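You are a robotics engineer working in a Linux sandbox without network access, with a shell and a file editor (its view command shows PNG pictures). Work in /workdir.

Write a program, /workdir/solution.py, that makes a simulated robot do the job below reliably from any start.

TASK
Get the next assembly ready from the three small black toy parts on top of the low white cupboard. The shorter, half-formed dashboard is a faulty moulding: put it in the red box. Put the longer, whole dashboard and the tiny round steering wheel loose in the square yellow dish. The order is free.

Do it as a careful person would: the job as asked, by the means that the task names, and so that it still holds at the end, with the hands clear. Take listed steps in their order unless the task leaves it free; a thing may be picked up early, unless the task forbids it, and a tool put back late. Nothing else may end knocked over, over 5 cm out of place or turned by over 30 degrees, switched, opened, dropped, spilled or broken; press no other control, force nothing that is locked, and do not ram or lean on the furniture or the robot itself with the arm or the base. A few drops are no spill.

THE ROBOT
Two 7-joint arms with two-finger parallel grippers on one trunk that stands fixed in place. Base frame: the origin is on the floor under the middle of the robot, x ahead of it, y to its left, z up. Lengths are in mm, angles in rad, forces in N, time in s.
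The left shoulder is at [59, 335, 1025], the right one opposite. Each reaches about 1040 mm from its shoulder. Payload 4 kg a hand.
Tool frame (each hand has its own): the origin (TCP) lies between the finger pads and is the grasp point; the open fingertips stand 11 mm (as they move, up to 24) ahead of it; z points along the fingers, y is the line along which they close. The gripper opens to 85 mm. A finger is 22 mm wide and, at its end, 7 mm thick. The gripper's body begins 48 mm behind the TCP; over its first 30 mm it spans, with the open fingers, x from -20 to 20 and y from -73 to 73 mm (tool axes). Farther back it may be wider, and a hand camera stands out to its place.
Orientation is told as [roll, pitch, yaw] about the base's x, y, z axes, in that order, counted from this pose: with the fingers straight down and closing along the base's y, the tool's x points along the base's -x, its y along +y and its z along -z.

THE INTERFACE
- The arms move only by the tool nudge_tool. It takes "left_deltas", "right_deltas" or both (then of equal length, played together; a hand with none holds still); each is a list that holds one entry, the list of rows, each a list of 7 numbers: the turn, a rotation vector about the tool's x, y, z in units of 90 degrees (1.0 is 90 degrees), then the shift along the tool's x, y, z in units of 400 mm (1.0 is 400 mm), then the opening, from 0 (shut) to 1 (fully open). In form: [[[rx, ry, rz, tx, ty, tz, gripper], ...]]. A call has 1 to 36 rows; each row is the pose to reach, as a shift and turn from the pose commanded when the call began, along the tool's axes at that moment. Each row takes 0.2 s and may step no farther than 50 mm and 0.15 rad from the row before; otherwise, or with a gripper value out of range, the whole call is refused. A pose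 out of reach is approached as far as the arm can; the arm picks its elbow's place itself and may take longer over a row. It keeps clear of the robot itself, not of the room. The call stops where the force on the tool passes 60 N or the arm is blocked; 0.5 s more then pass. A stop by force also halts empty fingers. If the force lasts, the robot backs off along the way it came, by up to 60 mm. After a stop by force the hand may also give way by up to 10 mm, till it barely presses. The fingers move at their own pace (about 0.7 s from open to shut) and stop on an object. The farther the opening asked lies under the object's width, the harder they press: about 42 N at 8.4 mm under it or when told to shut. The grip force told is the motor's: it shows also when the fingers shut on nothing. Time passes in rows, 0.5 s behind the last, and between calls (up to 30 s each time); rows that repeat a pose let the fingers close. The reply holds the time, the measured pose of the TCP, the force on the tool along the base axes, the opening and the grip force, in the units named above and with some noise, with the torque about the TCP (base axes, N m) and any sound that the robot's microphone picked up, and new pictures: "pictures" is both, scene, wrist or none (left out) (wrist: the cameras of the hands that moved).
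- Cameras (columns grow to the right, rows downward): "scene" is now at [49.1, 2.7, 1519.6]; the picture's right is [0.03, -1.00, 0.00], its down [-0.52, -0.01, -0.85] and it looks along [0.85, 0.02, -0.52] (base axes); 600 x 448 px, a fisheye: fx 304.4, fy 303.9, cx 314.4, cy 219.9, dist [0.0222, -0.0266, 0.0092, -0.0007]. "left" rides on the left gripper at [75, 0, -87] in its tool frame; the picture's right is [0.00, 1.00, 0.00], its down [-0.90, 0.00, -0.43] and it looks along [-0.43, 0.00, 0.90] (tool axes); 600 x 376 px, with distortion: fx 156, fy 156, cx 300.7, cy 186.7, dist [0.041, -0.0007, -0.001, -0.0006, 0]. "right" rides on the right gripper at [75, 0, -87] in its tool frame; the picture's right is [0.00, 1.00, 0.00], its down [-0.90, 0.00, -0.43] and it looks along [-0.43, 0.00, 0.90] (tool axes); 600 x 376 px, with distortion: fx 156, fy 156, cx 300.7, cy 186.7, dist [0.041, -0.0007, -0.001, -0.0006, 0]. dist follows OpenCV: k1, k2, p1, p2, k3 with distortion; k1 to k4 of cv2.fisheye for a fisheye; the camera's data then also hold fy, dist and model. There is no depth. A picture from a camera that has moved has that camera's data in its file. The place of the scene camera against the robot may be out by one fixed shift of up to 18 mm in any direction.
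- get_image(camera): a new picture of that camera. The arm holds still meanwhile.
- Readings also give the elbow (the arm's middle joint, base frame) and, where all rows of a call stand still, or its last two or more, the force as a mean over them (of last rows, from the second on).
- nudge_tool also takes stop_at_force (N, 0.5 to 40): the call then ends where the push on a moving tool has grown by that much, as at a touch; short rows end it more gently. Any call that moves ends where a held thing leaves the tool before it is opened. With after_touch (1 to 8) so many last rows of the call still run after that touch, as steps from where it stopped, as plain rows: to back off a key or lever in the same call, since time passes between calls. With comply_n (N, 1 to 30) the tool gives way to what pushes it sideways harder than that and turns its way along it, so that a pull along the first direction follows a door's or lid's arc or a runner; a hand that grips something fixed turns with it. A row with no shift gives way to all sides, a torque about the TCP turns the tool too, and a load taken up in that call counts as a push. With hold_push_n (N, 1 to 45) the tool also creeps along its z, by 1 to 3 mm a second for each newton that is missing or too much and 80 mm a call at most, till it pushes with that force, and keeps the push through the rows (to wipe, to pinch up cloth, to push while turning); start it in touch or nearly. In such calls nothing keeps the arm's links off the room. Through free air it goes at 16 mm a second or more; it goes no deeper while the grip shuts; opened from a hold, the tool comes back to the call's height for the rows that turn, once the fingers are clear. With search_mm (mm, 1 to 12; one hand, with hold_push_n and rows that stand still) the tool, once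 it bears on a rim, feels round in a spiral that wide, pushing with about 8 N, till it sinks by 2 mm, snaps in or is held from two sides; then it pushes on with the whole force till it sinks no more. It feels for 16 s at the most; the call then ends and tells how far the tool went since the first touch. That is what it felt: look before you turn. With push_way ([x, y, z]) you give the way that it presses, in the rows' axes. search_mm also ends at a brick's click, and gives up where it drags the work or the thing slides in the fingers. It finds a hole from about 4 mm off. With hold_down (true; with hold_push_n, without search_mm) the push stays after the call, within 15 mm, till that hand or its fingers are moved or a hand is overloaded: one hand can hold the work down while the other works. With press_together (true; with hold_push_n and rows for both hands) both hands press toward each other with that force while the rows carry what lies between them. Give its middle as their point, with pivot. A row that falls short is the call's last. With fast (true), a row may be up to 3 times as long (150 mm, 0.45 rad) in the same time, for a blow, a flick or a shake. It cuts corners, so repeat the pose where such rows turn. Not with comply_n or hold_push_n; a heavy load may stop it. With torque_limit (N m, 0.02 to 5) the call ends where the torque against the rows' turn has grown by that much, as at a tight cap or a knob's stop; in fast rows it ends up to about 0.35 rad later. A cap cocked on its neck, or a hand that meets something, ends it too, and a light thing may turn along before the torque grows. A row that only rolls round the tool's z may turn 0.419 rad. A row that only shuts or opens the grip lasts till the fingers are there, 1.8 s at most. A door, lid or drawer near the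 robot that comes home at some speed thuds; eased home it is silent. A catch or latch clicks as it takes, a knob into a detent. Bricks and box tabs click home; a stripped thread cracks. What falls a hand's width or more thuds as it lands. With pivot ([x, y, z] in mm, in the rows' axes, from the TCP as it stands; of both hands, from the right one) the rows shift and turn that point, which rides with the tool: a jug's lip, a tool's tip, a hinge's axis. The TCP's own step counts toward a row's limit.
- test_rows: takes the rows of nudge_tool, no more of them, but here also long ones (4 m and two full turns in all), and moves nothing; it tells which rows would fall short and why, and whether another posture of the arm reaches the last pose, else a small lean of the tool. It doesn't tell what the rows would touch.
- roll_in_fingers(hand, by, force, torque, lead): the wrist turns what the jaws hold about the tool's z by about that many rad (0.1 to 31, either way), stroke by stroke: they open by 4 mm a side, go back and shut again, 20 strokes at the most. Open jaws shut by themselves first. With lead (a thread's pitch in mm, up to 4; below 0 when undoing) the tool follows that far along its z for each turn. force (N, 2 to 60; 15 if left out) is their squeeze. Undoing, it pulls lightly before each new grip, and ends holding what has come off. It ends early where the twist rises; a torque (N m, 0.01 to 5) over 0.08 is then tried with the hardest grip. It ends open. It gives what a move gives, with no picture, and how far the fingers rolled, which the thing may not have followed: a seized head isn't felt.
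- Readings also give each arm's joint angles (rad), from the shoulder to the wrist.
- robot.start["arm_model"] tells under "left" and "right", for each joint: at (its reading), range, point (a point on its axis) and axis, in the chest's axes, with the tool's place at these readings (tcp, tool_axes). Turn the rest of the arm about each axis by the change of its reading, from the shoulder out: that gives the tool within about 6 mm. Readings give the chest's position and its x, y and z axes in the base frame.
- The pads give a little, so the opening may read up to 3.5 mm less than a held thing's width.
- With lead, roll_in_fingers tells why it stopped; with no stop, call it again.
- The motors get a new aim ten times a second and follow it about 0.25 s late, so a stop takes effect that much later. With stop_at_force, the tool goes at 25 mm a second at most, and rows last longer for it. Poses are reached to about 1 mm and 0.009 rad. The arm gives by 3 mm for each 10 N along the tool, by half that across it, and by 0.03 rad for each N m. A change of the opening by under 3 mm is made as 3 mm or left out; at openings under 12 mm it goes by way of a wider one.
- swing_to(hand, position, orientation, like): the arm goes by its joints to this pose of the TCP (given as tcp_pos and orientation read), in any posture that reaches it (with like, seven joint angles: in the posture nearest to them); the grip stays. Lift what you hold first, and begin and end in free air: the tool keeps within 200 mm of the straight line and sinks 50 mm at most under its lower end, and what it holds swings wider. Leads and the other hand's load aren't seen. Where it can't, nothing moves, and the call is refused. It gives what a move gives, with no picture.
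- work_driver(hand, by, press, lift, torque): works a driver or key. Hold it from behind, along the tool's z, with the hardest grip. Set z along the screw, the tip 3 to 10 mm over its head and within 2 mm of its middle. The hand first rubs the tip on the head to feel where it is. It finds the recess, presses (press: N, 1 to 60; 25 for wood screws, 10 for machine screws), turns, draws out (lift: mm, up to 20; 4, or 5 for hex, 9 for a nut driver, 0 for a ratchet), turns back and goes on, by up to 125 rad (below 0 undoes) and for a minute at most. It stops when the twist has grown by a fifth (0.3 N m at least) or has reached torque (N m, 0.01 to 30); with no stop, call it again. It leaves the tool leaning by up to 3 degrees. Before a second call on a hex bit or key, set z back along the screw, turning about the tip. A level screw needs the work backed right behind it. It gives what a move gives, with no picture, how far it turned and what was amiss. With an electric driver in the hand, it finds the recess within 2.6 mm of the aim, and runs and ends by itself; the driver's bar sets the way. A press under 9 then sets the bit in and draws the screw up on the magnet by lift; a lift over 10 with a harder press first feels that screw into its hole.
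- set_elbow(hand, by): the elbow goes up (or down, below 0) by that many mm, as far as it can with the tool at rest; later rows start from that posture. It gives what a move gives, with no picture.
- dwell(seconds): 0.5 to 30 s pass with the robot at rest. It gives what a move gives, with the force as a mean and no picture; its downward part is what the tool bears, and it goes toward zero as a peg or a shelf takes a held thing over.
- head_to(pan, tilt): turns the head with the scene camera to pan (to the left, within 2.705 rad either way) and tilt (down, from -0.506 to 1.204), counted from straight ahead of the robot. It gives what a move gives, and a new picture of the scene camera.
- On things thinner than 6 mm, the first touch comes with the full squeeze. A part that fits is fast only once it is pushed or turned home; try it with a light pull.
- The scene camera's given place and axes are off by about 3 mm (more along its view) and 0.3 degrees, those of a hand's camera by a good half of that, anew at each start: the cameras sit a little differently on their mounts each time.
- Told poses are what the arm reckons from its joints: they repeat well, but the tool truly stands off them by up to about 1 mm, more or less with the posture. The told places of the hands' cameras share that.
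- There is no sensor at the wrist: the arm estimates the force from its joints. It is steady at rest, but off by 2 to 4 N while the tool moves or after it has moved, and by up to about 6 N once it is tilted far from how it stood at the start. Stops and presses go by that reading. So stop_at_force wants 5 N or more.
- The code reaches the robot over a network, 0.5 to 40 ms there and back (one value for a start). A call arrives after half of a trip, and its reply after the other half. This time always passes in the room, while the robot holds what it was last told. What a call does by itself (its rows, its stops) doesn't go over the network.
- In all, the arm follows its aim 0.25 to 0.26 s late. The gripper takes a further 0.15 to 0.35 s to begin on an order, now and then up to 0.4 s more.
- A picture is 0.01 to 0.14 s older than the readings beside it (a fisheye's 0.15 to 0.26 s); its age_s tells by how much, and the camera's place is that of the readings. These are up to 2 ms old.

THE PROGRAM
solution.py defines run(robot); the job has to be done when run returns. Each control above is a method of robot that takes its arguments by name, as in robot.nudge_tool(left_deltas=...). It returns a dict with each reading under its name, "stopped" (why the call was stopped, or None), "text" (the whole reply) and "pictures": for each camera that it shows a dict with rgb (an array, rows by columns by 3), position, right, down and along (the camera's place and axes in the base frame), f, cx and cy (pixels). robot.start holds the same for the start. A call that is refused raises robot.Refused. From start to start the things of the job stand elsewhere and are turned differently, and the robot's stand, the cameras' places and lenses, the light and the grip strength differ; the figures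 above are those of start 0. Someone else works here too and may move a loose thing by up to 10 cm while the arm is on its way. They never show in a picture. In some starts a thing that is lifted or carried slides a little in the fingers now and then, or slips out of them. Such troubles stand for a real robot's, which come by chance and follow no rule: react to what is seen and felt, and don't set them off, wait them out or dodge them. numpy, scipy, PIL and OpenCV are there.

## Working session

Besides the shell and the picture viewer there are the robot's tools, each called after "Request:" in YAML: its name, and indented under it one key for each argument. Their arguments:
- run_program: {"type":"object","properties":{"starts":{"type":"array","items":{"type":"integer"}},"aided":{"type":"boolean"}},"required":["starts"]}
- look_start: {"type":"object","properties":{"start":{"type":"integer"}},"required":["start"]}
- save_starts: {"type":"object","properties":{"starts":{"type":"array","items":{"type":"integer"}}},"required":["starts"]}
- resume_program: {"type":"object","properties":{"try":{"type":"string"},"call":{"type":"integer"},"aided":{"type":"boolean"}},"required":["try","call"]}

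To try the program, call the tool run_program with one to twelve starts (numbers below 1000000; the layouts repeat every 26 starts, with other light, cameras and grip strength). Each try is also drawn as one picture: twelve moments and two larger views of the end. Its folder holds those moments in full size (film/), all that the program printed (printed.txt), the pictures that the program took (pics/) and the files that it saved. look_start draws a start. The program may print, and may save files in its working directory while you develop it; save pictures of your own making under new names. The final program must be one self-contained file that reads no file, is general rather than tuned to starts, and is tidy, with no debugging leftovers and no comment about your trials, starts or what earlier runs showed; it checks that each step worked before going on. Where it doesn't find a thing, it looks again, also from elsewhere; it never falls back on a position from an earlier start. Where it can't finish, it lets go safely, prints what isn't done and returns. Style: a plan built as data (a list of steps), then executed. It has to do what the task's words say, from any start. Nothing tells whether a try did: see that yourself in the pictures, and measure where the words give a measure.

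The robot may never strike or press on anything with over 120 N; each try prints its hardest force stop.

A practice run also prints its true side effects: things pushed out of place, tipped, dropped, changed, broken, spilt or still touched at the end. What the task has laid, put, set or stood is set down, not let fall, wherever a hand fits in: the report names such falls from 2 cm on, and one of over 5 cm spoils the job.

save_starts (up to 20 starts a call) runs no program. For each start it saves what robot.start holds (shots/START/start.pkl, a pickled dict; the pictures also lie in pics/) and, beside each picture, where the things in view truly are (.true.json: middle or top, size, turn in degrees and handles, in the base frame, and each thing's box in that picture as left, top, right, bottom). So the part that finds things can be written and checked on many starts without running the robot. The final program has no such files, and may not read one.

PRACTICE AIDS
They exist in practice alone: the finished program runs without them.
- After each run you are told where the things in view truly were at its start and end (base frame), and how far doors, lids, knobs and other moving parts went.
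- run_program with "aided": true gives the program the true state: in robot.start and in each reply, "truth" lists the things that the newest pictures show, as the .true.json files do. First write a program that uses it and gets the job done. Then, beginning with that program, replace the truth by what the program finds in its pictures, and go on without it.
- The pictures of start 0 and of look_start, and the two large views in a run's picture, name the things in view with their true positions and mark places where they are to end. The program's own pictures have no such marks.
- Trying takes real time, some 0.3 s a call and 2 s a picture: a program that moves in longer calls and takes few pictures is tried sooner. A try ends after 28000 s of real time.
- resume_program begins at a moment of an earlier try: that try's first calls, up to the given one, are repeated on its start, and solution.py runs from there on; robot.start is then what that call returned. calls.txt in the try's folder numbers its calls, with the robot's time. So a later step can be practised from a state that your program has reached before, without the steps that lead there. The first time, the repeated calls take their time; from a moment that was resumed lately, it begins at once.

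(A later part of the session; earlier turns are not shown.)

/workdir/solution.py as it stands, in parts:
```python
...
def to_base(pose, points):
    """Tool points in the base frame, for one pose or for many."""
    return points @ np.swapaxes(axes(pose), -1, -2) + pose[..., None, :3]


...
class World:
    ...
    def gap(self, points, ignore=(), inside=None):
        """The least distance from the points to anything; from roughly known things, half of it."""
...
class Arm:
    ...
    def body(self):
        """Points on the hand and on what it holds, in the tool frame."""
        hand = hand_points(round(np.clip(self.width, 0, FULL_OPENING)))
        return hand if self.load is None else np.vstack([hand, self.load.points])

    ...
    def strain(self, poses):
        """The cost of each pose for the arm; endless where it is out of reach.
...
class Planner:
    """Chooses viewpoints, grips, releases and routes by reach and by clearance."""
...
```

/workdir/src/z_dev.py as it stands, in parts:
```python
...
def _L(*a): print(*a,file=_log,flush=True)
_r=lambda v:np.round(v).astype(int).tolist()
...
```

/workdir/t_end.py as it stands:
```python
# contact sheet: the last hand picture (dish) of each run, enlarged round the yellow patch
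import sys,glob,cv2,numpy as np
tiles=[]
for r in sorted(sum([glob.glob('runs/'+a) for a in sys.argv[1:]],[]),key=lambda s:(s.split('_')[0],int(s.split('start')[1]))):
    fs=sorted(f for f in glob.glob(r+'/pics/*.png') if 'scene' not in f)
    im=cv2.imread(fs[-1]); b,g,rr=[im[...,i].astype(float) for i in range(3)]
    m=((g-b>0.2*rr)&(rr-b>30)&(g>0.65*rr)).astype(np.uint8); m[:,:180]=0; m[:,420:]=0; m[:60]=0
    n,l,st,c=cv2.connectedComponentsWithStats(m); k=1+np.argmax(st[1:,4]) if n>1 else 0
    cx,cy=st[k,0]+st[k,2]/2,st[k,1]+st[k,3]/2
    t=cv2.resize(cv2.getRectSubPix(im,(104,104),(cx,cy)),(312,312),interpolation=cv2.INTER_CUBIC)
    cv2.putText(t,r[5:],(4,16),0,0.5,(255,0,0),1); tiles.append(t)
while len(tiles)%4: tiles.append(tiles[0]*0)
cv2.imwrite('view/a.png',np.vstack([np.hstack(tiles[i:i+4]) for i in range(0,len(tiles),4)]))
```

```bash
cd /workdir && cat src/d_arm.py src/e_plan.py
```

```text
# ------------------------------------------------------------------ the arms

ROWS_PER_CALL = 20
ROW_TURN = 7.5
HELD_WIDTH = 0.6   # jaws that were told to shut read more than this on a part


class Arm:
    """One arm: where it is, where it reaches, and the calls that move it."""

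    def __init__(self, robot, hand):
        self.robot, self.hand = robot, hand
        self.side = 1 if hand == "left" else -1
        model = robot.start["arm_model"][hand]
        joints = np.array(model["point"])
        shoulder = np.append(joints[0, :2], joints[1, 2])
        self.shoulder = robot.start["chest position"] + shoulder @ robot.start["chest axes"]
        self.upper_arm, self.forearm, self.hand_length = np.linalg.norm(
            np.diff([shoulder, joints[3], joints[5], model["tcp"]], axis=0), axis=1)
        self.rest = make_pose([330, 360 * self.side, 1050], 0)
        self.pose = make_pose([0, 0, 0], -180 * self.side)
        self.opening = FULL_OPENING
        self.mount_error = np.zeros(3)
        self.load = None
        self.note(robot.start)

    def note(self, reply):
        """Take the pose and the width of the jaws from a reply."""
        turn = Rotation.from_euler("xyz", reply[self.hand + "_orientation"])
        fingers = turn.apply([0, 0, -1])
        angle = math.degrees(math.acos(min(-fingers[2], 1.0)))
        tilt = angle * unit(bearing(fingers))
        upright = Rotation.from_rotvec([-tilt[1], tilt[0], 0], degrees=True) * turn
        spun = signed(bearing(upright.apply([-1, 0, 0])) - self.pose[3])
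        self.pose = np.array([*reply[self.hand + "_tcp_pos"], self.pose[3] + spun, *tilt])
        self.width = reply[self.hand + "_grip_width"]
        self.elbow = np.array(reply[self.hand + "_elbow"])

    def move(self, goal, opening=None, step=40.0, settle=1, **options):
        """Go straight to a pose; tell whether nothing stopped the arm on the way."""
        if opening is not None:
            self.opening = opening
        poses = np.vstack([between(self.pose, goal, step, ROW_TURN)] + [goal] * settle)
        for part in np.array_split(poses, math.ceil(len(poses) / ROWS_PER_CALL)):
            tool = axes(self.pose)
            rows = np.column_stack([
                Rotation.from_matrix(tool.T @ axes(part)).as_rotvec(degrees=True) / 90,
                (part[:, :3] - self.pose[:3]) @ tool / 400,
                np.full(len(part), self.opening / FULL_OPENING)])
            try:
                reply = self.robot.nudge_tool(**{self.hand + "_deltas": [rows.tolist()]}, **options)
            except self.robot.Refused as refusal:
                raise Setback(f"a move was refused: {refusal}") from refusal
            self.note(reply)
            if reply["stopped"]:
                return False
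        return True

    def tuck_elbow(self):
        """Raise an elbow that has swung outward, so that the swing does not add up."""
        wrist = self.pose[:3] - self.hand_length * axes(self.pose)[:, 2]
        outward = unit(self.heading_to(wrist[:2]) + 90 * self.side)
        if outward @ (self.elbow - self.shoulder)[:2] > 60:
            with suppress(self.robot.Refused):
                self.note(self.robot.set_elbow(hand=self.hand, by=150))

    def set_jaws(self, opening):
        self.move(self.pose, opening, settle=6)

    def is_at(self, goal):
        return np.linalg.norm(self.pose[:3] - goal[:3]) < 3 and turn_between(self.pose, goal) < 4

    def holds(self):
        return self.load is not None and self.width > HELD_WIDTH

    def body(self):
        """Points on the hand and on what it holds, in the tool frame."""
        hand = hand_points(round(np.clip(self.width, 0, FULL_OPENING)))
        return hand if self.load is None else np.vstack([hand, self.load.points])

    def snapshot(self):
        return self.robot.get_image(camera=self.hand)["pictures"][self.hand]

    def picture(self, data, pose):
        """A hand picture, with the camera's place put right and the hand itself masked."""
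        solids = list(jaw_pieces(round(np.clip(self.width, 0, FULL_OPENING))))
        if self.load is not None:
            solids.append(self.load.points)
        solids = [to_base(pose, solid) for solid in solids]
        return Picture(data, solids, axes(pose) @ self.mount_error)

    def heading_to(self, place):
        return bearing(place - self.shoulder[:2])

    def elbow_for(self, to_wrist, twist):
        """Where the arm will put its elbow, from the shoulder.

        It swings out as the arm stretches and as the hand twists inward.
        """
        stretch = np.linalg.norm(to_wrist, axis=-1, keepdims=True)
        swing = np.radians(np.clip((stretch - 350) / 7, 0, 35)
                           + 0.35 * np.maximum(twist, 0)[..., None])
        along = to_wrist / stretch
        out = self.side * np.cross([0, 0, 1], along)
        out /= np.linalg.norm(out, axis=-1, keepdims=True)
        up = self.side * np.cross(along, out)
        ahead = (stretch ** 2 + self.upper_arm ** 2 - self.forearm ** 2) / (2 * stretch)
        radius = np.sqrt(np.maximum(self.upper_arm ** 2 - ahead ** 2, 0))
        return ahead * along + radius * (np.cos(swing) * up + np.sin(swing) * out)

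    def strain(self, poses):
        """The cost of each pose for the arm; endless where it is out of reach.

        The elbow must not jut out far, since the room is not known there.
        """
        fingers = axes(poses)[..., 2]
        to_wrist = poses[..., :3] - self.hand_length * fingers - self.shoulder
        stretch = np.linalg.norm(to_wrist, axis=-1)
        spare = self.upper_arm + self.forearm - stretch
        heading = np.degrees(np.arctan2(to_wrist[..., 1], to_wrist[..., 0]))
        twist = self.side * (heading - poses[..., 3])
        elbow = self.elbow_for(to_wrist, twist)
        jut = self.side * elbow[..., 1]
        in_line = ((to_wrist - elbow) * fingers).sum(axis=-1) / self.forearm
        bend = np.degrees(np.arccos(np.clip(in_line, -1, 1)))
        cost = ((np.maximum(40 - spare, 0) / 15) ** 2 + (twist / 70) ** 2
                + (np.maximum(25 - bend, 0) / 7) ** 2 + (np.maximum(jut - 100, 0) / 25) ** 2)
        beyond = (spare < 13) | (stretch < 340) | (np.abs(twist) > 125) | (bend > 108) | (jut > 170)
        return np.where(beyond, np.inf, cost)


# ------------------------------------------------------------------ choosing poses

RELEASE_GAP = 9.0     # the jaws open by this much to let go
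LONGEST_FALL = 18.0   # of a part that is let go where the hand cannot get lower


@dataclass(frozen=True, eq=False)
class Grasp:
    """One way to take a part: where the pads meet it, and along which heading they close."""
    place: np.ndarray
    heading: float
    opening: float
    width: float
    clearance: float
    contact_height: float
    cost: float


@dataclass(frozen=True, eq=False)
class Load:
    """A held part: points on it in the tool frame, those of its underside first."""
    part: Part
    points: np.ndarray
    width: float
    lean: float

    @classmethod
    def gripped(cls, sighting, floor, pose, width):
        """The part as the jaws will hold it: shutting drags its back against one pad."""
        _, sparse = np.unique(np.floor(sighting.cells / 4), axis=0, return_index=True)
        cells = np.vstack([hull(sighting.cells), sighting.cells[sparse]])
        levels = (floor, floor + sighting.part.height)
        points = to_tool(pose, np.vstack([at_height(cells, z) for z in levels]))
        sign = 1 if sighting.back is None or unit(sighting.back) @ axes(pose)[:2, 1] > 0 else -1
        points[:, 1] += sign * (width / 2 + 1.5 - (sign * points[:, 1]).max())
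        return cls(sighting.part, points, width, pose[4:] @ unit(pose[3]))


def grasps_for(sighting):
    """The wheel is taken across its ring, a dashboard by its ends or across its wall."""
    if sighting.part is WHEEL:
        grasps = []
        for heading, (opening, cost) in itertools.product(range(0, 360, 15), ((24, 0), (19, 5))):
            if sighting.back is None:
                grasps.append(Grasp(sighting.centre, heading, opening, 11, 2.0, 7, cost))
            else:
                skew = (heading - sighting.back) % 180 - 90
                cost += min((skew / 8) ** 2, 25 + abs(skew) / 6)
                grasps.append(Grasp(sighting.centre, heading, opening, 11, 1.5, 5, cost))
        return grasps
    turn = frame(sighting.back)
    local = sighting.cells @ turn
    low, high = local.min(axis=0), local.max(axis=0)
    (depth, length), middle = high - low, (low + high) / 2
    tab = local[local[:, 0] < low[0] + 6, 1].mean()
    ends = turn @ [high[0] - 5, middle[1]]
    if sighting.part is WHOLE:
        across, width, clearance = turn @ [middle[0], tab], depth - 2, 2.0
    else:
        across, width, clearance = turn @ [middle[0], (middle[1] + tab) / 2], 3.5, 3.5
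    opening = min(length + 15, FULL_OPENING)
    return ([Grasp(ends, sighting.back + side, opening, length - 2, 2.5, 8, 0)
             for side in (-90, 90)]
            + [Grasp(across, sighting.back + side + skew, depth + 14, width, clearance, 8,
                     1.5 + (skew / 8) ** 2)
               for side in (0, 180) for skew in (-10, 0, 10)])


def grasp_pose(grasp, spin, lean, share, floor):
    """The pose whose leaning pads cover the part, their lowest corners just off the floor.

    The part lies at that share of the pads' width.
    """
    toward = spin if lean >= 0 else spin + 180
    slant = math.radians(max(abs(lean), 0.1))
    height = grasp.contact_height - grasp.clearance
    behind = -height * math.tan(slant)
    ahead = min(height / math.tan(slant), 2 * PAD_HALF_WIDTH / math.cos(slant) + behind)
    corner = grasp.place - unit(toward) * (behind + share * (ahead - behind))
    pose = make_pose(at_height(corner, floor + grasp.clearance), toward, abs(lean))
    pose[:3] -= axes(pose) @ [-PAD_HALF_WIDTH, 0, tip_reach(grasp.width)]
    pose[3] = spin
    return pose


def cheapest(costs, surcharge, most=math.inf):
    """The least cost plus surcharge, and its index.

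    Surcharges are reckoned only while they can matter. Of more than the most
    options, ever fewer of the dearer ones are tried.
    """
    order = np.argsort(costs)[:np.isfinite(costs).sum()]
    if len(order) > most:
        order = order[np.unique(np.geomspace(1, len(order), most).astype(int)) - 1]
    least, best = math.inf, None
    for index in order:
        if costs[index] >= least:
            break
        total = costs[index] + surcharge(index)
        if total < least:
            least, best = total, index
    return least, best


def hover_over(pose, body, top):
    """The pose straight above from which the hand can go across at carrying height."""
    return lifted(pose, max(top + CARRY_HEIGHT - to_base(pose, body)[:, 2].min(), 0))


class Planner:
    """Chooses viewpoints, grips, releases and routes by reach and by clearance."""

    def __init__(self, world):
        self.world = world
        self.failures = []

    def distrust(self, poses):
        """The cost of being like a pose in which something went wrong."""
        cost = np.zeros(len(poses))
        for failed in self.failures:
            cost += 4 * np.exp(-(((poses - failed) / [40, 40, 40, 15, 10, 10]) ** 2).sum(axis=1))
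        return cost

    def viewpoint(self, arms, place, distance, current=None, aims=(8, 16)):
        """An arm and a pose from which its camera looks down on a place.

        An aim is the angle between the line of sight and the fingers.
        """
        world, target = self.world, at_height(place, self.world.top)
        options, costs = [], []
        turns, leans = range(-75, 76, 25), range(5, 56, 5)
        for arm, turn, lean, aim in itertools.product(arms, turns, leans, aims):
            pose = make_pose(target, arm.heading_to(place) + turn, lean)
            sight = np.array([-math.sin(math.radians(aim)), 0, math.cos(math.radians(aim))])
            pose[:3] -= axes(pose) @ (CAMERA_IN_TOOL + distance * sight)
            options.append((arm, pose))
            costs.append(((lean - aim) / 10) ** 2 + arm.strain(pose) + 2 * (arm is not current))

        def surcharge(index):
            arm, pose = options[index]
            sight = np.linspace(target, to_base(pose, CAMERA_IN_TOOL[None])[0], 15)
            hidden = any(block.distance(sight, world.top).min() < 0 for block in world.clutter)
            return crowding(world.gap(to_base(pose, arm.body()))) + 10 * hidden

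        poses = np.array([pose for _, pose in options])
        _, best = cheapest(costs + self.distrust(poses), surcharge)
        if best is None:
            raise Setback("a place to look at is out of reach")
        return options[best]

    def release(self, arm, load, target, aside):
        """The cost and the pose for setting a load down in a tray or on a free spot.

        With aside, it goes toward a corner, to leave room for the next part.
        """
        world = self.world
        inside, floor = world.tray_at(target.centre), world.floor_at(target.centre)
        opened_hand = hand_points(round(min(load.width + RELEASE_GAP, FULL_OPENING)))
        body = np.vstack([load.points, hand_points(round(load.width))[:len(opened_hand) // 8],
                          opened_hand])
        facing = arm.heading_to(target.centre)
        spins = facing + np.arange(-120, 121, 7.5) + (target.yaw - facing) % 7.5
        turns = np.array([frame(spin) for spin in spins])
        into_tray = frame(target.yaw).T @ turns
        shifts = np.array(list(itertools.product((-1, -0.75, -0.4, 0, 0.4, 0.75, 1), repeat=2)))
        poses, costs = [], []
        for change, roll in itertools.product(range(-24, 25, 8), range(-20, 21, 10)):
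            lean = load.lean + change
            if not -17 <= lean <= 55:
                continue
            points = to_base(make_pose(np.zeros(3), 0, lean, roll), body)
            underside = points[:len(load.points) // 2]
            for drop in (0, 5, 10, 16):
                z = floor + 1.0 + drop - points[:, 2].min()
                fall = z + underside[:, 2].mean() - floor
                if fall > LONGEST_FALL:
                    continue
                low = points[points[:, 2] + z < world.top + max(target.height, 10) + 4, :2]
                spread = into_tray @ hull(np.vstack([low, underside[:, :2]])).T
                middle = (spread.max(axis=2) + spread.min(axis=2)) / 2
                slack = target.half - WALL - np.ptp(spread, axis=2) / 2
                play = np.maximum(slack - 5, 0)
                play[play < 2] = 0
                spin, shift = np.nonzero((slack.min(axis=1) >= LEAST_GAP)[:, None]
                                         & ((play[:, None] > 0) | (shifts == 0)).all(axis=2))
                offsets = shifts[shift] * play[spin]
                poses.append(np.column_stack([
                    target.centre + (offsets - middle[spin]) @ frame(target.yaw).T,
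                    np.full(len(spin), z), spins[spin], turns[spin] @ [lean, roll]]))
                off_centre = np.linalg.norm(offsets, axis=1) / 12
                costs.append((fall / 5) ** 2 + (change / 16) ** 2 + (roll / 12) ** 2
                             + crowding((slack[spin] - np.abs(offsets)).min(axis=1))
                             + (3 - off_centre if aside else off_centre))
        if not sum(map(len, costs)):
            return math.inf, None
        poses, costs = np.vstack(poses), np.concatenate(costs)
        costs += self.distrust(poses) + arm.strain(lifted(poses, CARRY_HEIGHT))
        cost, best = cheapest(costs, lambda index: crowding(
            world.gap(to_base(poses[index], body), ignore=(load.part, inside))), most=400)
        return cost, None if best is None else poses[best]

    def grip(self, arms, part, target, aside, current=None):
        """An arm, a grasp and its pose, such that the part can then be set down in the target."""
        world, sighting = self.world, self.world.things[part]
        inside, floor = world.tray_at(sighting.centre), world.floor_at(sighting.centre)
        options, costs = [], []
        ways = list(itertools.product(grasps_for(sighting), range(-16, 49, 8), (0.5, 0.25, 0.75)))
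        awkward = [grasp.cost + (lean / 25) ** 2 + 3 * (lean < 0) + 5 * (share != 0.5)
                   for grasp, lean, share in ways]
        for arm in arms:
            facing = arm.heading_to(sighting.centre)
            poses = np.array([
                grasp_pose(grasp, facing + signed(grasp.heading + 90 - facing), lean, share, floor)
                for grasp, lean, share in ways])
            options += [(arm, way[0], pose) for way, pose in zip(ways, poses)]
            costs.append(awkward + self.distrust(poses) + 1.5 * (arm is not current)
                         + np.maximum(arm.strain(poses), arm.strain(lifted(poses, CARRY_HEIGHT))))
        releases = {}

        def surcharge(index):
            arm, grasp, pose = options[index]
            points = np.vstack([to_base(pose, hand_points(round(opening)))
                                for opening in (grasp.opening, grasp.width)])
            cost = crowding(world.gap(points, ignore=(part,), inside=inside))
            if math.isinf(cost):
                return cost
            load = Load.gripped(sighting, floor, pose, grasp.width)
            quarter = 0 if part is WHEEL else round((grasp.heading - sighting.back) / 90)
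            kind = (arm, round(load.lean), quarter)
            if kind not in releases:
                releases[kind] = self.release(arm, load, target, aside)[0]
            return cost + releases[kind]

        cost, best = cheapest(np.concatenate(costs), surcharge)
        return cost, None if best is None else options[best]

    def route(self, arm, goal):
        """The corners of a clear way to the goal. A load stays low and over the top."""
        world, start, body = self.world, arm.pose, arm.body()
        ignore = () if arm.load is None else (arm.load.part,)
        routes = [[goal]]
        for rise in (0, 40, 100, 170):
            height = min(start[2], goal[2]) + rise
            first, last = (lifted(pose, max(height - pose[2], 0)) for pose in (start, goal))
            for dx, dy in itertools.product((0, -70, -150, 70), (0, -90, 90)):
                routes.append([first, (first + last) / 2 + [dx, dy, 0, 0, 0, 0], last, goal])
        routes = [[b for a, b in zip([start] + corners, corners[:-1]) if np.any(a != b)] + [goal]
                  for corners in routes]
        costs = []
        for corners in routes:
            legs = np.linalg.norm(np.diff([start] + corners, axis=0)[:, :3], axis=1)
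            climb = max(corner[2] for corner in corners) - max(start[2], goal[2])
            costs.append(legs.sum() / 100 + 0.1 * len(legs) + max(climb, 0) / 10 * bool(ignore))
        ends = min(world.gap(to_base(pose, body), ignore) for pose in (start, goal))

        def surcharge(index):
            corners = routes[index]
            poses = np.vstack([between(a, b, 15, 8) for a, b in zip([start] + corners, corners)])
            if np.isinf(arm.strain(poses[min(4, len(poses) - 1):])).any():
                return math.inf
            if ignore and world.outline.beyond(poses[:, :2]).max() > -10:
                return math.inf
            return crowding(world.gap(to_base(poses, body), ignore) + max(EASY_GAP - ends, 0))

        _, best = cheapest(np.array(costs), surcharge)
        if best is None:
            raise Setback("no clear way for the hand")
        return routes[best]
```

```bash
cd /workdir && python3 t_end.py '018*' && cat runs/018_start2604/printed.txt && cat runs/018_start2604/calls.txt | cut -c1-160 | tail -80; ls runs/018_start2604/pics
```

```text
Setback: no clear way for the hand.
Setback: no clear way for the hand.
Setback: no clear way for the hand.
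Setback: no clear way for the hand.
Setback: no clear way for the hand.
Done: every part was seen lying in its place.
33 55.2 s nudge_tool
34 55.2 s get_image
35 57.5 s nudge_tool
36 58.7 s nudge_tool
37 58.7 s get_image
38 60.9 s nudge_tool
39 62.1 s nudge_tool
40 62.1 s get_image
41 64.4 s nudge_tool
42 67.6 s nudge_tool
43 67.6 s get_image
44 72.8 s nudge_tool
45 72.8 s get_image
46 76.8 s set_elbow
47 80.6 s nudge_tool
48 84.5 s nudge_tool
49 84.5 s get_image
50 87.0 s nudge_tool
51 89.5 s nudge_tool
52 92.2 s nudge_tool
53 93.5 s nudge_tool
54 94.7 s nudge_tool
55 98.5 s nudge_tool
56 98.5 s get_image
57 99.9 s nudge_tool
58 102.4 s nudge_tool
59 104.5 s nudge_tool
60 105.6 s nudge_tool
61 107.0 s nudge_tool
62 107.0 s get_image
63 109.6 s nudge_tool
64 109.6 s get_image
65 113.8 s nudge_tool
66 113.8 s get_image
67 116.8 s nudge_tool
68 119.1 s nudge_tool
69 121.8 s nudge_tool
70 123.1 s nudge_tool
71 125.6 s nudge_tool
72 125.6 s get_image
73 127.2 s nudge_tool
74 129.7 s nudge_tool
75 132.0 s nudge_tool
76 133.2 s nudge_tool
77 134.5 s nudge_tool
78 134.5 s get_image
79 135.9 s nudge_tool
80 135.9 s get_image
81 137.5 s nudge_tool
82 140.0 s nudge_tool
83 141.1 s nudge_tool
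84 141.1 s get_image
85 144.7 s nudge_tool
86 144.7 s get_image
87 149.5 s nudge_tool
88 149.5 s get_image
89 153.1 s nudge_tool
90 155.6 s nudge_tool
91 158.1 s nudge_tool
92 159.4 s nudge_tool
93 162.8 s nudge_tool
94 165.7 s nudge_tool
95 165.7 s get_image
96 167.8 s nudge_tool
97 170.4 s nudge_tool
98 172.7 s nudge_tool
99 173.8 s nudge_tool
100 177.0 s nudge_tool
101 177.0 s get_image
102 179.9 s nudge_tool
103 181.2 s nudge_tool
104 182.3 s nudge_tool
105 182.3 s get_image
106 183.9 s nudge_tool
107 186.4 s nudge_tool
108 187.5 s nudge_tool
109 187.5 s get_image
110 189.9 s nudge_tool
111 191.4 s nudge_tool
112 192.5 s nudge_tool
000_left.json
000_left.png
000_right.json
000_right.png
000_scene.json
000_scene.png
007_scene.json
007_scene.png
009_left.json
009_left.png
013_left.json
013_left.png
015_left.json
015_left.png
019_right.json
019_right.png
023_right.json
023_right.png
025_right.json
025_right.png
035_right.json
035_right.png
038_right.json
038_right.png
042_right.json
042_right.png
045_right.json
045_right.png
049_right.json
049_right.png
053_right.json
053_right.png
056_right.json
056_right.png
061_left.json
061_left.png
071_left.json
071_left.png
078_left.json
078_left.png
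080_left.json
080_left.png
083_left.json
083_left.png
090_left.json
090_left.png
097_left.json
097_left.png
099_left.json
099_left.png
104_left.json
104_left.png
106_left.json
106_left.png
109_left.json
109_left.png
117_left.json
117_left.png
125_left.json
125_left.png
129_left.json
129_left.png
134_left.json
134_left.png
```

View /workdir/view/a.png

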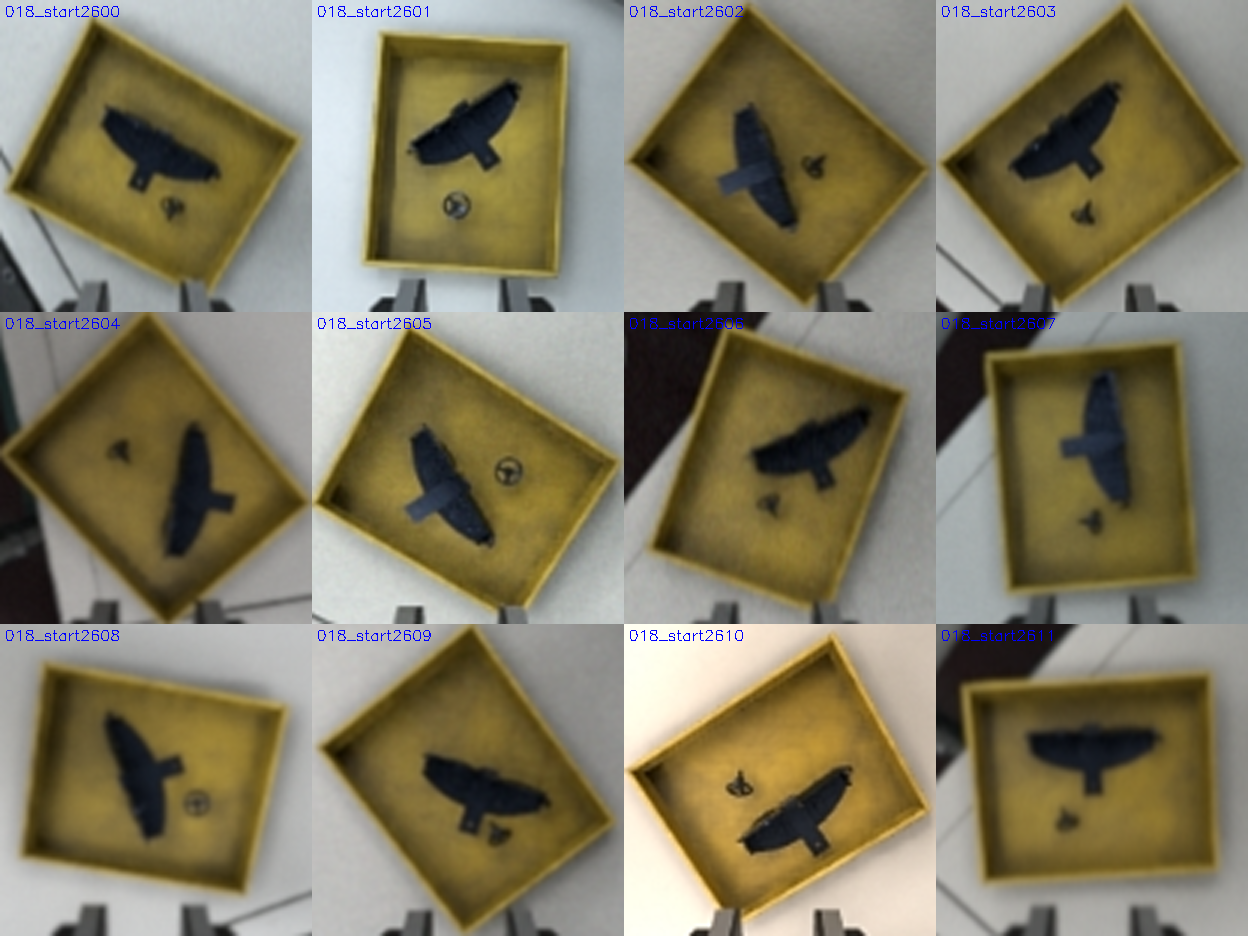

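```bash
cd /workdir && cat > t_box.py <<'EOF'
# contact sheet: the second-last hand picture (box) of each run, enlarged round the red patch
import sys,glob,cv2,numpy as np
tiles=[]
for r in sorted(sum([glob.glob('runs/'+a) for a in sys.argv[1:]],[]),key=lambda s:(s.split('_')[0],int(s.split('start')[1]))):
    fs=sorted(f for f in glob.glob(r+'/pics/*.png') if 'scene' not in f)
    im=cv2.imread(fs[-2]); b,g,rr=[im[...,i].astype(float) for i in range(3)]
    m=((rr-g>0.35*rr)&(rr>40)).astype(np.uint8); m[:,:200]=0; m[:,400:]=0; m[:60]=0
    n,l,st,c=cv2.connectedComponentsWithStats(m); k=1+np.argmax(st[1:,4]) if n>1 else 0
    cx,cy=st[k,0]+st[k,2]/2,st[k,1]+st[k,3]/2
    t=cv2.resize(cv2.getRectSubPix(im,(130,130),(cx,cy)),(312,312),interpolation=cv2.INTER_CUBIC)
    t=(255*(t/255.)**0.7).astype(np.uint8)
    cv2.putText(t,r[5:],(4,16),0,0.5,(255,0,0),1); tiles.append(t)
while len(tiles)%4: tiles.append(tiles[0]*0)
cv2.imwrite('view/b.png',np.vstack([np.hstack(tiles[i:i+4]) for i in range(0,len(tiles),4)]))
EOF
python3 t_box.py '018*'; cat src/a_base.py src/c_world.py; cat src/z_dev.py
```

```text
"""Sort three black toy parts on the cupboard into the red box and the yellow dish.

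The head camera finds the cupboard; the hand cameras map its top and measure each
part and tray again just before the fingers go down. Grips, releases and the ways
between them are chosen by reach and by clearance in that map.

Lengths are in mm and angles in degrees. A pose is the vector
[x, y, z, spin, tilt_x, tilt_y]: the TCP, the heading of the hand camera's side, and
the level direction in which the fingers lean, as long as the angle of that lean.
"""
import itertools
import math
from contextlib import suppress
from dataclasses import dataclass, replace
from functools import cached_property, lru_cache

import cv2
import numpy as np
from scipy.optimize import least_squares
from scipy.spatial import KDTree
from scipy.spatial.transform import Rotation


# ------------------------------------------------------------------ the job

@dataclass(frozen=True)
class Part:
    name: str
    length: float
    height: float


@dataclass(frozen=True)
class Tray:
    name: str
    colour: str
    length: float
    width: float
    height: float


@dataclass(frozen=True)
class Step:
    part: Part
    tray: Tray


WHEEL = Part("steering wheel", 11, 10)
HALF = Part("half-formed dashboard", 34, 16)
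WHOLE = Part("whole dashboard", 53, 16)
BOX = Tray("red box", "red", 94, 74, 35)
DISH = Tray("yellow dish", "yellow", 94, 76, 20)

PLAN = [Step(WHEEL, DISH), Step(WHOLE, DISH), Step(HALF, BOX)]

PARTS = (WHEEL, HALF, WHOLE)
TRAYS = (BOX, DISH)
WALL = 2.0                 # thickness of a tray's walls and floor
CUPBOARD_HEIGHT = 800.0    # nominal; the fingers feel for the true height
BIN_HEIGHT = 130.0         # allowed for the blue bin
CLUTTER_HEIGHT = 76.0      # allowed for other things on the top
CARRY_HEIGHT = 45.0        # of the hand's lowest point: just over a tray's rim
TOUCH_FORCE = 6.0
ROUNDS = 3
TRIES = 5


class Setback(Exception):
    """Something did not go as planned; the step may be tried again."""


class Impasse(Setback):
    """A setback that only the other steps, or time, can cure."""


# ------------------------------------------------------------------ geometry

def unit(angle):
    return np.array([math.cos(math.radians(angle)), math.sin(math.radians(angle))])


def bearing(vector):
    return math.degrees(math.atan2(vector[1], vector[0]))


def signed(angle):
    return (angle + 180) % 360 - 180


def frame(angle):
    """Columns: the level directions along and across a heading."""
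    return np.column_stack([unit(angle), unit(angle + 90)])


def apart(a, b):
    """The level distance between two places or poses."""
    return math.dist(a[:2], b[:2])


def nearest_first(places, origin):
    return sorted(places, key=lambda place: apart(place, origin))


def at_height(points, z):
    points = np.asarray(points, float)
    return np.concatenate([points, np.full(points.shape[:-1] + (1,), float(z))], axis=-1)


def hull(points):
    """The convex outline of plane points, anticlockwise."""
    points = np.asarray(points, float)
    return points[cv2.convexHull(points.astype(np.float32), returnPoints=False).ravel()]


def outside_by(outline, points):
    """How far each point lies outside a convex outline; negative inside."""
    edges = np.roll(outline, -1, axis=0) - outline
    normals = edges[:, ::-1] * [1, -1] / np.linalg.norm(edges, axis=1)[:, None]
    return (points @ normals.T - (outline * normals).sum(axis=1)).max(axis=-1)


def along_outline(corners, spacing):
    """Points round a polygon, no farther apart than the spacing."""
    corners = np.asarray(corners, float)
    return np.vstack([
        np.linspace(a, b, max(1, math.ceil(np.linalg.norm(b - a) / spacing)), endpoint=False)
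        for a, b in zip(corners, np.roll(corners, -1, axis=0))])


def make_pose(position, spin, lean=0.0, roll=0.0):
    """Lean tips the fingers toward the camera's side; roll tips them toward one jaw."""
    return np.array([*position, spin, *(frame(spin) @ [lean, roll])], float)


def axes(pose):
    """The tool's x, y and z as columns, for one pose or for many."""
    spin, tilt_x, tilt_y = np.radians(np.moveaxis(pose[..., 3:], -1, 0))
    zero = np.zeros_like(spin)
    lean = Rotation.from_rotvec(np.stack([tilt_y, -tilt_x, zero], axis=-1)).as_matrix()
    cos, sin = np.cos(spin), np.sin(spin)
    upright = np.stack([cos, sin, zero, sin, -cos, zero, zero, zero, zero - 1], axis=-1)
    return lean @ upright.reshape(lean.shape)


def to_base(pose, points):
    """Tool points in the base frame, for one pose or for many."""
    return points @ np.swapaxes(axes(pose), -1, -2) + pose[..., None, :3]


def to_tool(pose, points):
    return (points - pose[:3]) @ axes(pose)


def lifted(pose, by):
    return pose + [0, 0, by, 0, 0, 0]


def turn_between(start, goal):
    return abs(goal[3] - start[3]) + np.linalg.norm(goal[4:] - start[4:])


def between(start, goal, step, turn):
    """Evenly spaced poses after the start, up to the goal."""
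    length = np.linalg.norm(goal[:3] - start[:3])
    count = max(1, math.ceil(max(length / step, turn_between(start, goal) / turn)))
    return np.linspace(start, goal, count + 1)[1:]


@dataclass(frozen=True, eq=False)
class Block:
    """An upright cuboid on the cupboard."""
    centre: np.ndarray
    yaw: float
    half: np.ndarray
    height: float

    @classmethod
    def around(cls, points, height, grow=0.0):
        centre, size, yaw = cv2.minAreaRect(np.asarray(points, np.float32))
        return cls(np.array(centre), yaw, np.array(size) / 2 + grow, height)

    def shrunk(self, by):
        return replace(self, half=self.half - by)

    def corners(self):
        signs = np.array([[1, 1], [-1, 1], [-1, -1], [1, -1]])
        return self.centre + (signs * self.half) @ frame(self.yaw).T

    def beyond(self, points):
        """How far level points lie outside the footprint; negative inside."""
        local = np.abs((points - self.centre) @ frame(self.yaw)) - self.half
        return np.maximum(local[..., 0], local[..., 1])

    def distance(self, points, top, within=False):
        """How far points are from the block or, from within, from its walls."""
        aside = self.beyond(points[..., :2])
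        if within:
            aside = -aside - WALL
        above = points[..., 2] - top - self.height
        inside = np.minimum(np.maximum(aside, above), 0)
        return np.hypot(np.maximum(aside, 0), np.maximum(above, 0)) + inside


# ------------------------------------------------------------------ the hand's shape

FULL_OPENING = 85.0
PAD_HALF_WIDTH = 11.0
PAD_THICKNESS = 7.5
CAMERA_IN_TOOL = np.array([75.0, 0.0, -87.0])


def tip_reach(opening):
    """How far the fingertips stand ahead of the TCP: the fingers swing on links."""
    return math.sqrt(57.5 ** 2 - (opening / 2 - 5.7) ** 2) - 33.2


def slab(x_from, x_to, outline, spacing):
    """Points on a solid with this outline in the tool's y and z."""
    rim = along_outline(outline, spacing)
    levels = np.linspace(x_from, x_to, math.ceil((x_to - x_from) / spacing) + 1)
    return np.vstack([np.column_stack([np.full(len(rim), x), rim]) for x in levels])


def link(a, b, radius):
    """The outline of a bar between two pins."""
    ring = radius * np.array([unit(angle) for angle in range(0, 360, 60)])
    return hull(np.vstack([ring + a, ring + b]))


def box_outline(half_y, z_from, z_to):
    return [(-half_y, z_from), (half_y, z_from), (half_y, z_to), (-half_y, z_to)]


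@lru_cache(maxsize=None)
def jaw_pieces(opening):
    """The convex pieces of the gripper that its own camera can see."""
    gap, tip = opening / 2, tip_reach(opening)
    crank = np.array([30.6, -83.5]) + 31.8 * unit(38.5 - 46 * opening / FULL_OPENING)
    back = gap + PAD_THICKNESS
    finger = [
        slab(-PAD_HALF_WIDTH, PAD_HALF_WIDTH,
             [(gap, tip), (back, tip), (back, tip - 38), (gap, tip - 38)], 5.5),
        slab(-8, 8, [(back, tip - 9), (back + 5, tip - 15), (back + 7, tip - 36),
                     (back, tip - 36)], 8),
        slab(-14, 14, [(gap + 1, tip - 37), (gap + 14, tip - 35), (gap + 31, tip - 46),
                       (gap + 29, tip - 56), (gap + 1, tip - 52)], 10),
        slab(-12, 12, link((gap + 25.5, tip - 51), crank, 7), 12),
        slab(-20, 20, link((back, tip - 44.5), (13.2, -77.5), 7), 14),
        slab(-14, 14, link(crank, (30.6, -83.5), 8), 14)]
    palm = slab(-30, 30, box_outline(37, -88, -60), 15)
    return finger + [piece * [1, -1, 1] for piece in finger] + [palm]


@lru_cache(maxsize=None)
def hand_points(opening):
    """Points on the whole hand with its wrist and cameras, for a whole-number opening."""
    return np.vstack(jaw_pieces(opening) + [
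        slab(-39, 39, box_outline(40, -150, -82), 20),
        slab(-47, 47, box_outline(47, -260, -150), 25),
        slab(47, 85, box_outline(48, -190, -140), 20),
        slab(50, 105, box_outline(24, -135, -74), 16)])


# ------------------------------------------------------------------ the map

LEAST_GAP = 2.5
EASY_GAP = 9.0
SHARP = 450.0   # views less vague than this are trusted over older ones


def crowding(gap):
    """The cost of passing something this close."""
    return np.where(gap < LEAST_GAP, np.inf, (np.maximum(EASY_GAP - gap, 0) / 2.5) ** 2)


class World:
    """What is known of the cupboard's top and of the things on it."""

    def __init__(self):
        self.top = CUPBOARD_HEIGHT
        self.outline = None
        self.clutter = []
        self.fences = []
        self.things = {}       # a Block for each tray, a Sighting for each part
        self.vagueness = {}
        self.last_place = {}

    def view_of(self, picture):
        corners = self.outline.corners()
        return PlanView(picture, corners.min(axis=0) - 80, corners.max(axis=0) + 80, self.top)

    def lay_out(self, views):
        """Map the top, and fence off the room beyond its two ends."""
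        outline, clutter = map_top(views)
        if outline is None:
            raise Setback("the cupboard's top does not show in the hand's pictures")
        sideways = frame(outline.yaw)[:, np.argmax(outline.half)]
        fences = [Block(outline.centre + end * (outline.half.max() + 175) * sideways,
                        bearing(sideways), np.array([100.0, outline.half.min()]), 1000.0)
                  for end in (-1, 1)]
        self.outline, self.clutter, self.fences = outline, clutter, fences

    def take_in(self, view, held=None):
        """Bring the map up to date with a view; tell which things it shows."""
        shown = set()
        bare = view.seen & (self.outline.beyond(view.xy) < -10)
        for block in self.clutter:
            bare &= ~view.covered_by(view.silhouette(block))
        floors = []
        for tray in TRAYS:
            patch = tray_patch(view, tray)
            if patch is None:
                continue
            bare &= ~grown(view.covered_by(hull(view.xy[patch])), 3)
            block = fit_tray(view, tray, patch, self.things.get(tray))
            if block is not None and self.outline.beyond(block.centre) < 0:
                self.record(tray, block, view)
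                shown.add(tray)
                if view.vagueness(block.centre) < SHARP:
                    floors.append(view.floor_of(block))
        sightings, empty = find_parts(view, bare, floors)
        for part in PARTS:
            sighting = None if part is held else self.recognise(part, sightings, view, empty)
            if sighting is not None:
                self.record(part, sighting, view)
                shown.add(part)
        return shown

    def recognise(self, part, sightings, view, empty):
        """The sighting that is this part.

        A known part counts as gone only if a clearly better likeness shows elsewhere, or if
        a sharp view shows its place empty or, for a dashboard, taken by the other one.
        """
        known = self.things.get(part)
        own = sorted((one for one in sightings if one.part is part), key=lambda one: -one.likeness)
        if known is not None:
            near = [one for one in sightings
                    if apart(one.centre, known.centre) < 8 + one.part.length / 3]
            outdone = own and own[0].likeness > known.likeness + 0.06
            replaced = part is not WHEEL and any(one.part is not WHEEL for one in near)
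            vacant = empty[view.covered_by(hull(known.cells))].mean() > 0.8
            if outdone or any(one in near for one in own):
                own = own if outdone else [one for one in own if one in near]
            elif (replaced or vacant) and view.vagueness(known.centre) < SHARP:
                del self.things[part]
            else:
                return None
        return own[0] if own else None

    def record(self, thing, finding, view):
        known, vagueness = self.things.get(thing), view.vagueness(finding.centre)
        if (known is None or vagueness < max(SHARP, self.vagueness[thing])
                or apart(finding.centre, known.centre) > 25):
            self.things[thing] = finding
            self.vagueness[thing] = vagueness
            self.last_place[thing] = finding.centre

    def tray_at(self, place):
        return next((tray for tray in TRAYS
                     if tray in self.things and self.things[tray].beyond(place) < 0), None)

    def floor_at(self, place):
        return self.top + (WALL if self.tray_at(place) else 0.0)

    def is_done(self, step):
        sighting = self.things.get(step.part)
        return (sighting is not None and self.tray_at(sighting.centre) is step.tray
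                and self.things[step.tray].beyond(sighting.cells).max() < 2)

    def gap(self, points, ignore=(), inside=None):
        """The least distance from the points to anything; from roughly known things, half of it."""
        gaps = [block.distance(points, self.top).min() / 2 for block in self.clutter + self.fences]
        for thing, finding in self.things.items():
            if thing in ignore:
                continue
            if thing in TRAYS:
                gaps.append(finding.distance(points, self.top, within=thing is inside).min())
            else:
                gaps.append(finding.distance(points, self.floor_at(finding.centre)))
        return min(gaps, default=math.inf)

    def spots(self, spacing, margin):
        """Places spread over the top, away from its edges and from the clutter."""
        steps = [np.linspace(-half, half, math.ceil(2 * half / spacing) + 1)
                 for half in self.outline.half - margin]
        grid = np.array(list(itertools.product(*steps))) @ frame(self.outline.yaw).T
        return [place for place in self.outline.centre + grid
                if all(block.beyond(place) > 15 for block in self.clutter)]

    def free_spots(self):
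        """Places where a part or the fingers have plenty of room."""
        return [place for place in self.spots(40, 70)
                if self.gap(at_height([place], self.top)) > 45]


import pickle as _pk, time as _tm
_NAMES={WHEEL:'toy steering wheel',HALF:'half-moulded toy dashboard',WHOLE:'bare toy dashboard',BOX:'red reject box',DISH:'yellow weighing dish'}
_log=open('log.txt','w'); _T={}; _n=[0]; _st={'elb':[1e9,1e9],'F':0}
def _L(*a): print(*a,file=_log,flush=True)
_r=lambda v:np.round(v).astype(int).tolist()
class _Proxy:
    def __init__(s,r): s.r=r; s.start=r.start; s.Refused=r.Refused
    def __getattr__(s,n):
        def f(**k):
            o=getattr(s.r,n)(**k); s.last=o
            for t in o.get('truth',[]): _T[t['name']]=t
            _st['elb']=[min(_st['elb'][0],o['right_elbow'][1]),min(_st['elb'][1],o['right_elbow'][2],o['left_elbow'][2])] if 'right_elbow' in o else _st['elb']
            if n=='head_to': _pk.dump(o,open('scene.pkl','wb'))
            return o
        return f
def _wrap(cls,name,after):
    g=getattr(cls,name)
    def f(s,*a,**k):
        t=_tm.process_time(); r=g(s,*a,**k); after(s,r,a,k,_tm.process_time()-t); return r
    setattr(cls,name,f)
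def _mv(s,r,a,k,t):
    o=s.robot.last
    _L('  mv',s.hand[0],_r(a[0]),'err',np.round(s.pose-a[0],1)[:3].tolist(),round(turn_between(s.pose,a[0]),1),'w',s.width,'F',_r(o[s.hand+'_ft_force']),'q6',o[s.hand+'_joint angles'][5],'el',_r(o[s.hand+'_elbow']),(o['stopped'] or '')[:90])
_wrap(Arm,'move',_mv)
def _snap(s,r,a,k,t):
    _pk.dump(dict(data=r,pose=s.pose,hand=s.hand,width=s.width,load=None if s.load is None else s.load.points,mount=s.mount_error,truth=s.robot.last.get('truth',[])),open(f'obs{_n[0]:02d}.pkl','wb')); _n[0]+=1
_wrap(Arm,'snapshot',_snap)
def _ti(s,r,a,k,t):
    l=f'see {_n[0]-1}'
    for th in r:
        f=s.things[th]; tr=_T.get(_NAMES[th])
        l+=f" | {th.name[:4]} {_r(f.centre)} "+(f"{f.yaw:.0f}" if th in TRAYS else f"{f.back}")+(f" e{np.round(f.centre-tr['centre'][:2],1).tolist()}" if tr else '')
    _L(l)
_wrap(World,'take_in',_ti)
_wrap(Planner,'grip',lambda s,r,a,k,t:_L('grip',a[1].name,round(float(r[0]),1),r[1] and (r[1][0].hand,round(r[1][1].opening),round(r[1][1].width),_r(r[1][2])),f'{t:.1f}s'))
_wrap(Job,'set_down',lambda s,r,a,k,t:_L('set_down',r))
_wrap(Job,'feel_top',lambda s,r,a,k,t:_L('top',s.world.top,'mount',[x.mount_error.round(1).tolist() for x in s.arms]))
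_run=run
def run(robot):
    p=_Proxy(robot); _run(p); print('clock',p.last['clock'],'pics',_n[0],'elbow',_r(_st['elb']))
```

View /workdir/view/b.png

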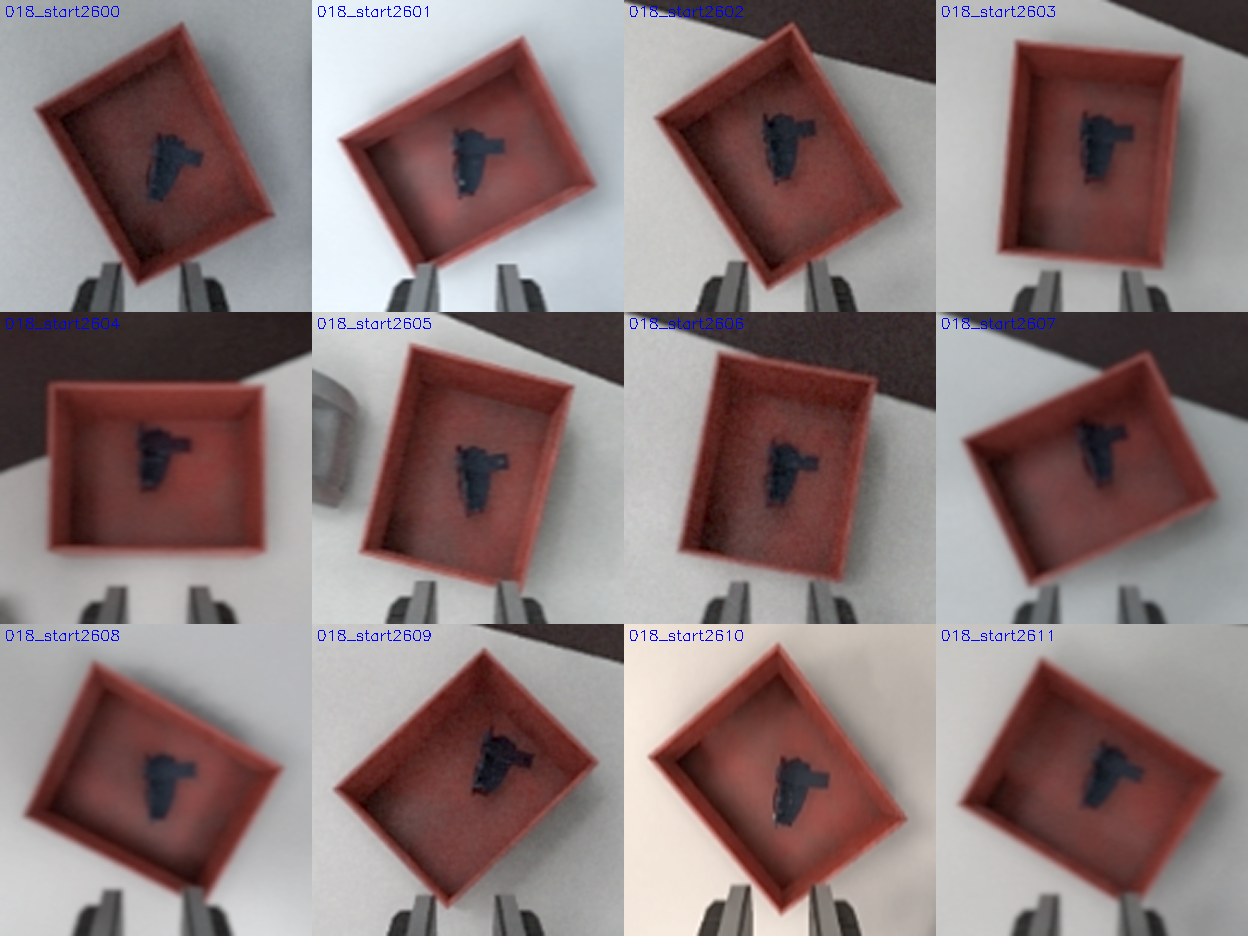

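```bash
cd /workdir && cp solution.py /workdir/view/solution_v018.py && cat build.sh && cat >> src/z_dev.py <<'EOF'
_route=Planner.route
def _rt(s,arm,goal):
    try: return _route(s,arm,goal)
    except Setback:
        w=s.world
        _L('NOROUTE',arm.hand,_r(arm.pose),'->',_r(goal),'strain',arm.strain(arm.pose),arm.strain(goal),'gaps',[round(float(w.gap(to_base(p,arm.body()))),1) for p in (arm.pose,goal)],'load',arm.load is not None)
        raise
Planner.route=_rt
EOF
./build.sh && md5sum solution.py
```

```text
#!/bin/bash
cd /workdir
cat src/a_base.py src/b_vision.py src/c_world.py src/d_arm.py src/e_plan.py src/f_job.py > core.py
if [ "$1" = final ]; then cp core.py solution.py; else cat core.py src/z_dev.py $1 > solution.py; fi
7a6098d472e8bcae9c66e0d010c439b7  solution.py
```

Request:
run_program:
  starts: [2604]
  aided: true

```text
start 2604: the program ran to its end; ended at 190 s after 109 calls; force stops 0; side effects: none; picture: runs/019_start2604/film.png
truly, at the start (base frame, mm): half-moulded toy dashboard middle [732.0, -23.0, 807.0], turned 0.0 degrees; red reject box middle [903.0, 4.0, 817.0], turned -112.0 degrees; bare toy dashboard middle [637.0, -113.0, 806.0], turned -89.0 degrees; yellow weighing dish middle [601.0, 238.0, 810.0], turned 33.0 degrees; tape dispenser middle [840.0, 170.0, 836.0], turned -80.0 degrees; lot card middle [560.0, 510.0, 761.0], turned -94.0 degrees
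truly, at the end (base frame, mm): red reject box middle [903.0, 4.0, 817.0], turned -112.0 degrees; bare toy dashboard middle [592.0, 219.0, 808.0], turned -20.0 degrees; yellow weighing dish middle [601.0, 238.0, 810.0], turned 33.0 degrees; toy steering wheel middle [613.0, 250.0, 805.0], turned 7.0 degrees; lot card middle [560.0, 510.0, 761.0], turned -94.0 degrees
truly, parts that move: left supply cupboard door turns from 0 (shut) to 108 (open) degrees: 0 at the start, 0 to 0 on the way, 0 at the end; right supply cupboard door turns from 0 (shut) to 108 (open) degrees: 0 at the start, 0 to 0 on the way, 0 at the end
Setback: no clear way for the hand.
Setback: no clear way for the hand.
Setback: no clear way for the hand.
Setback: no clear way for the hand.
Setback: no clear way for the hand.
Done: every part was seen lying in its place.
clock 190.5 pics 28 elbow [-412, 1146]
```

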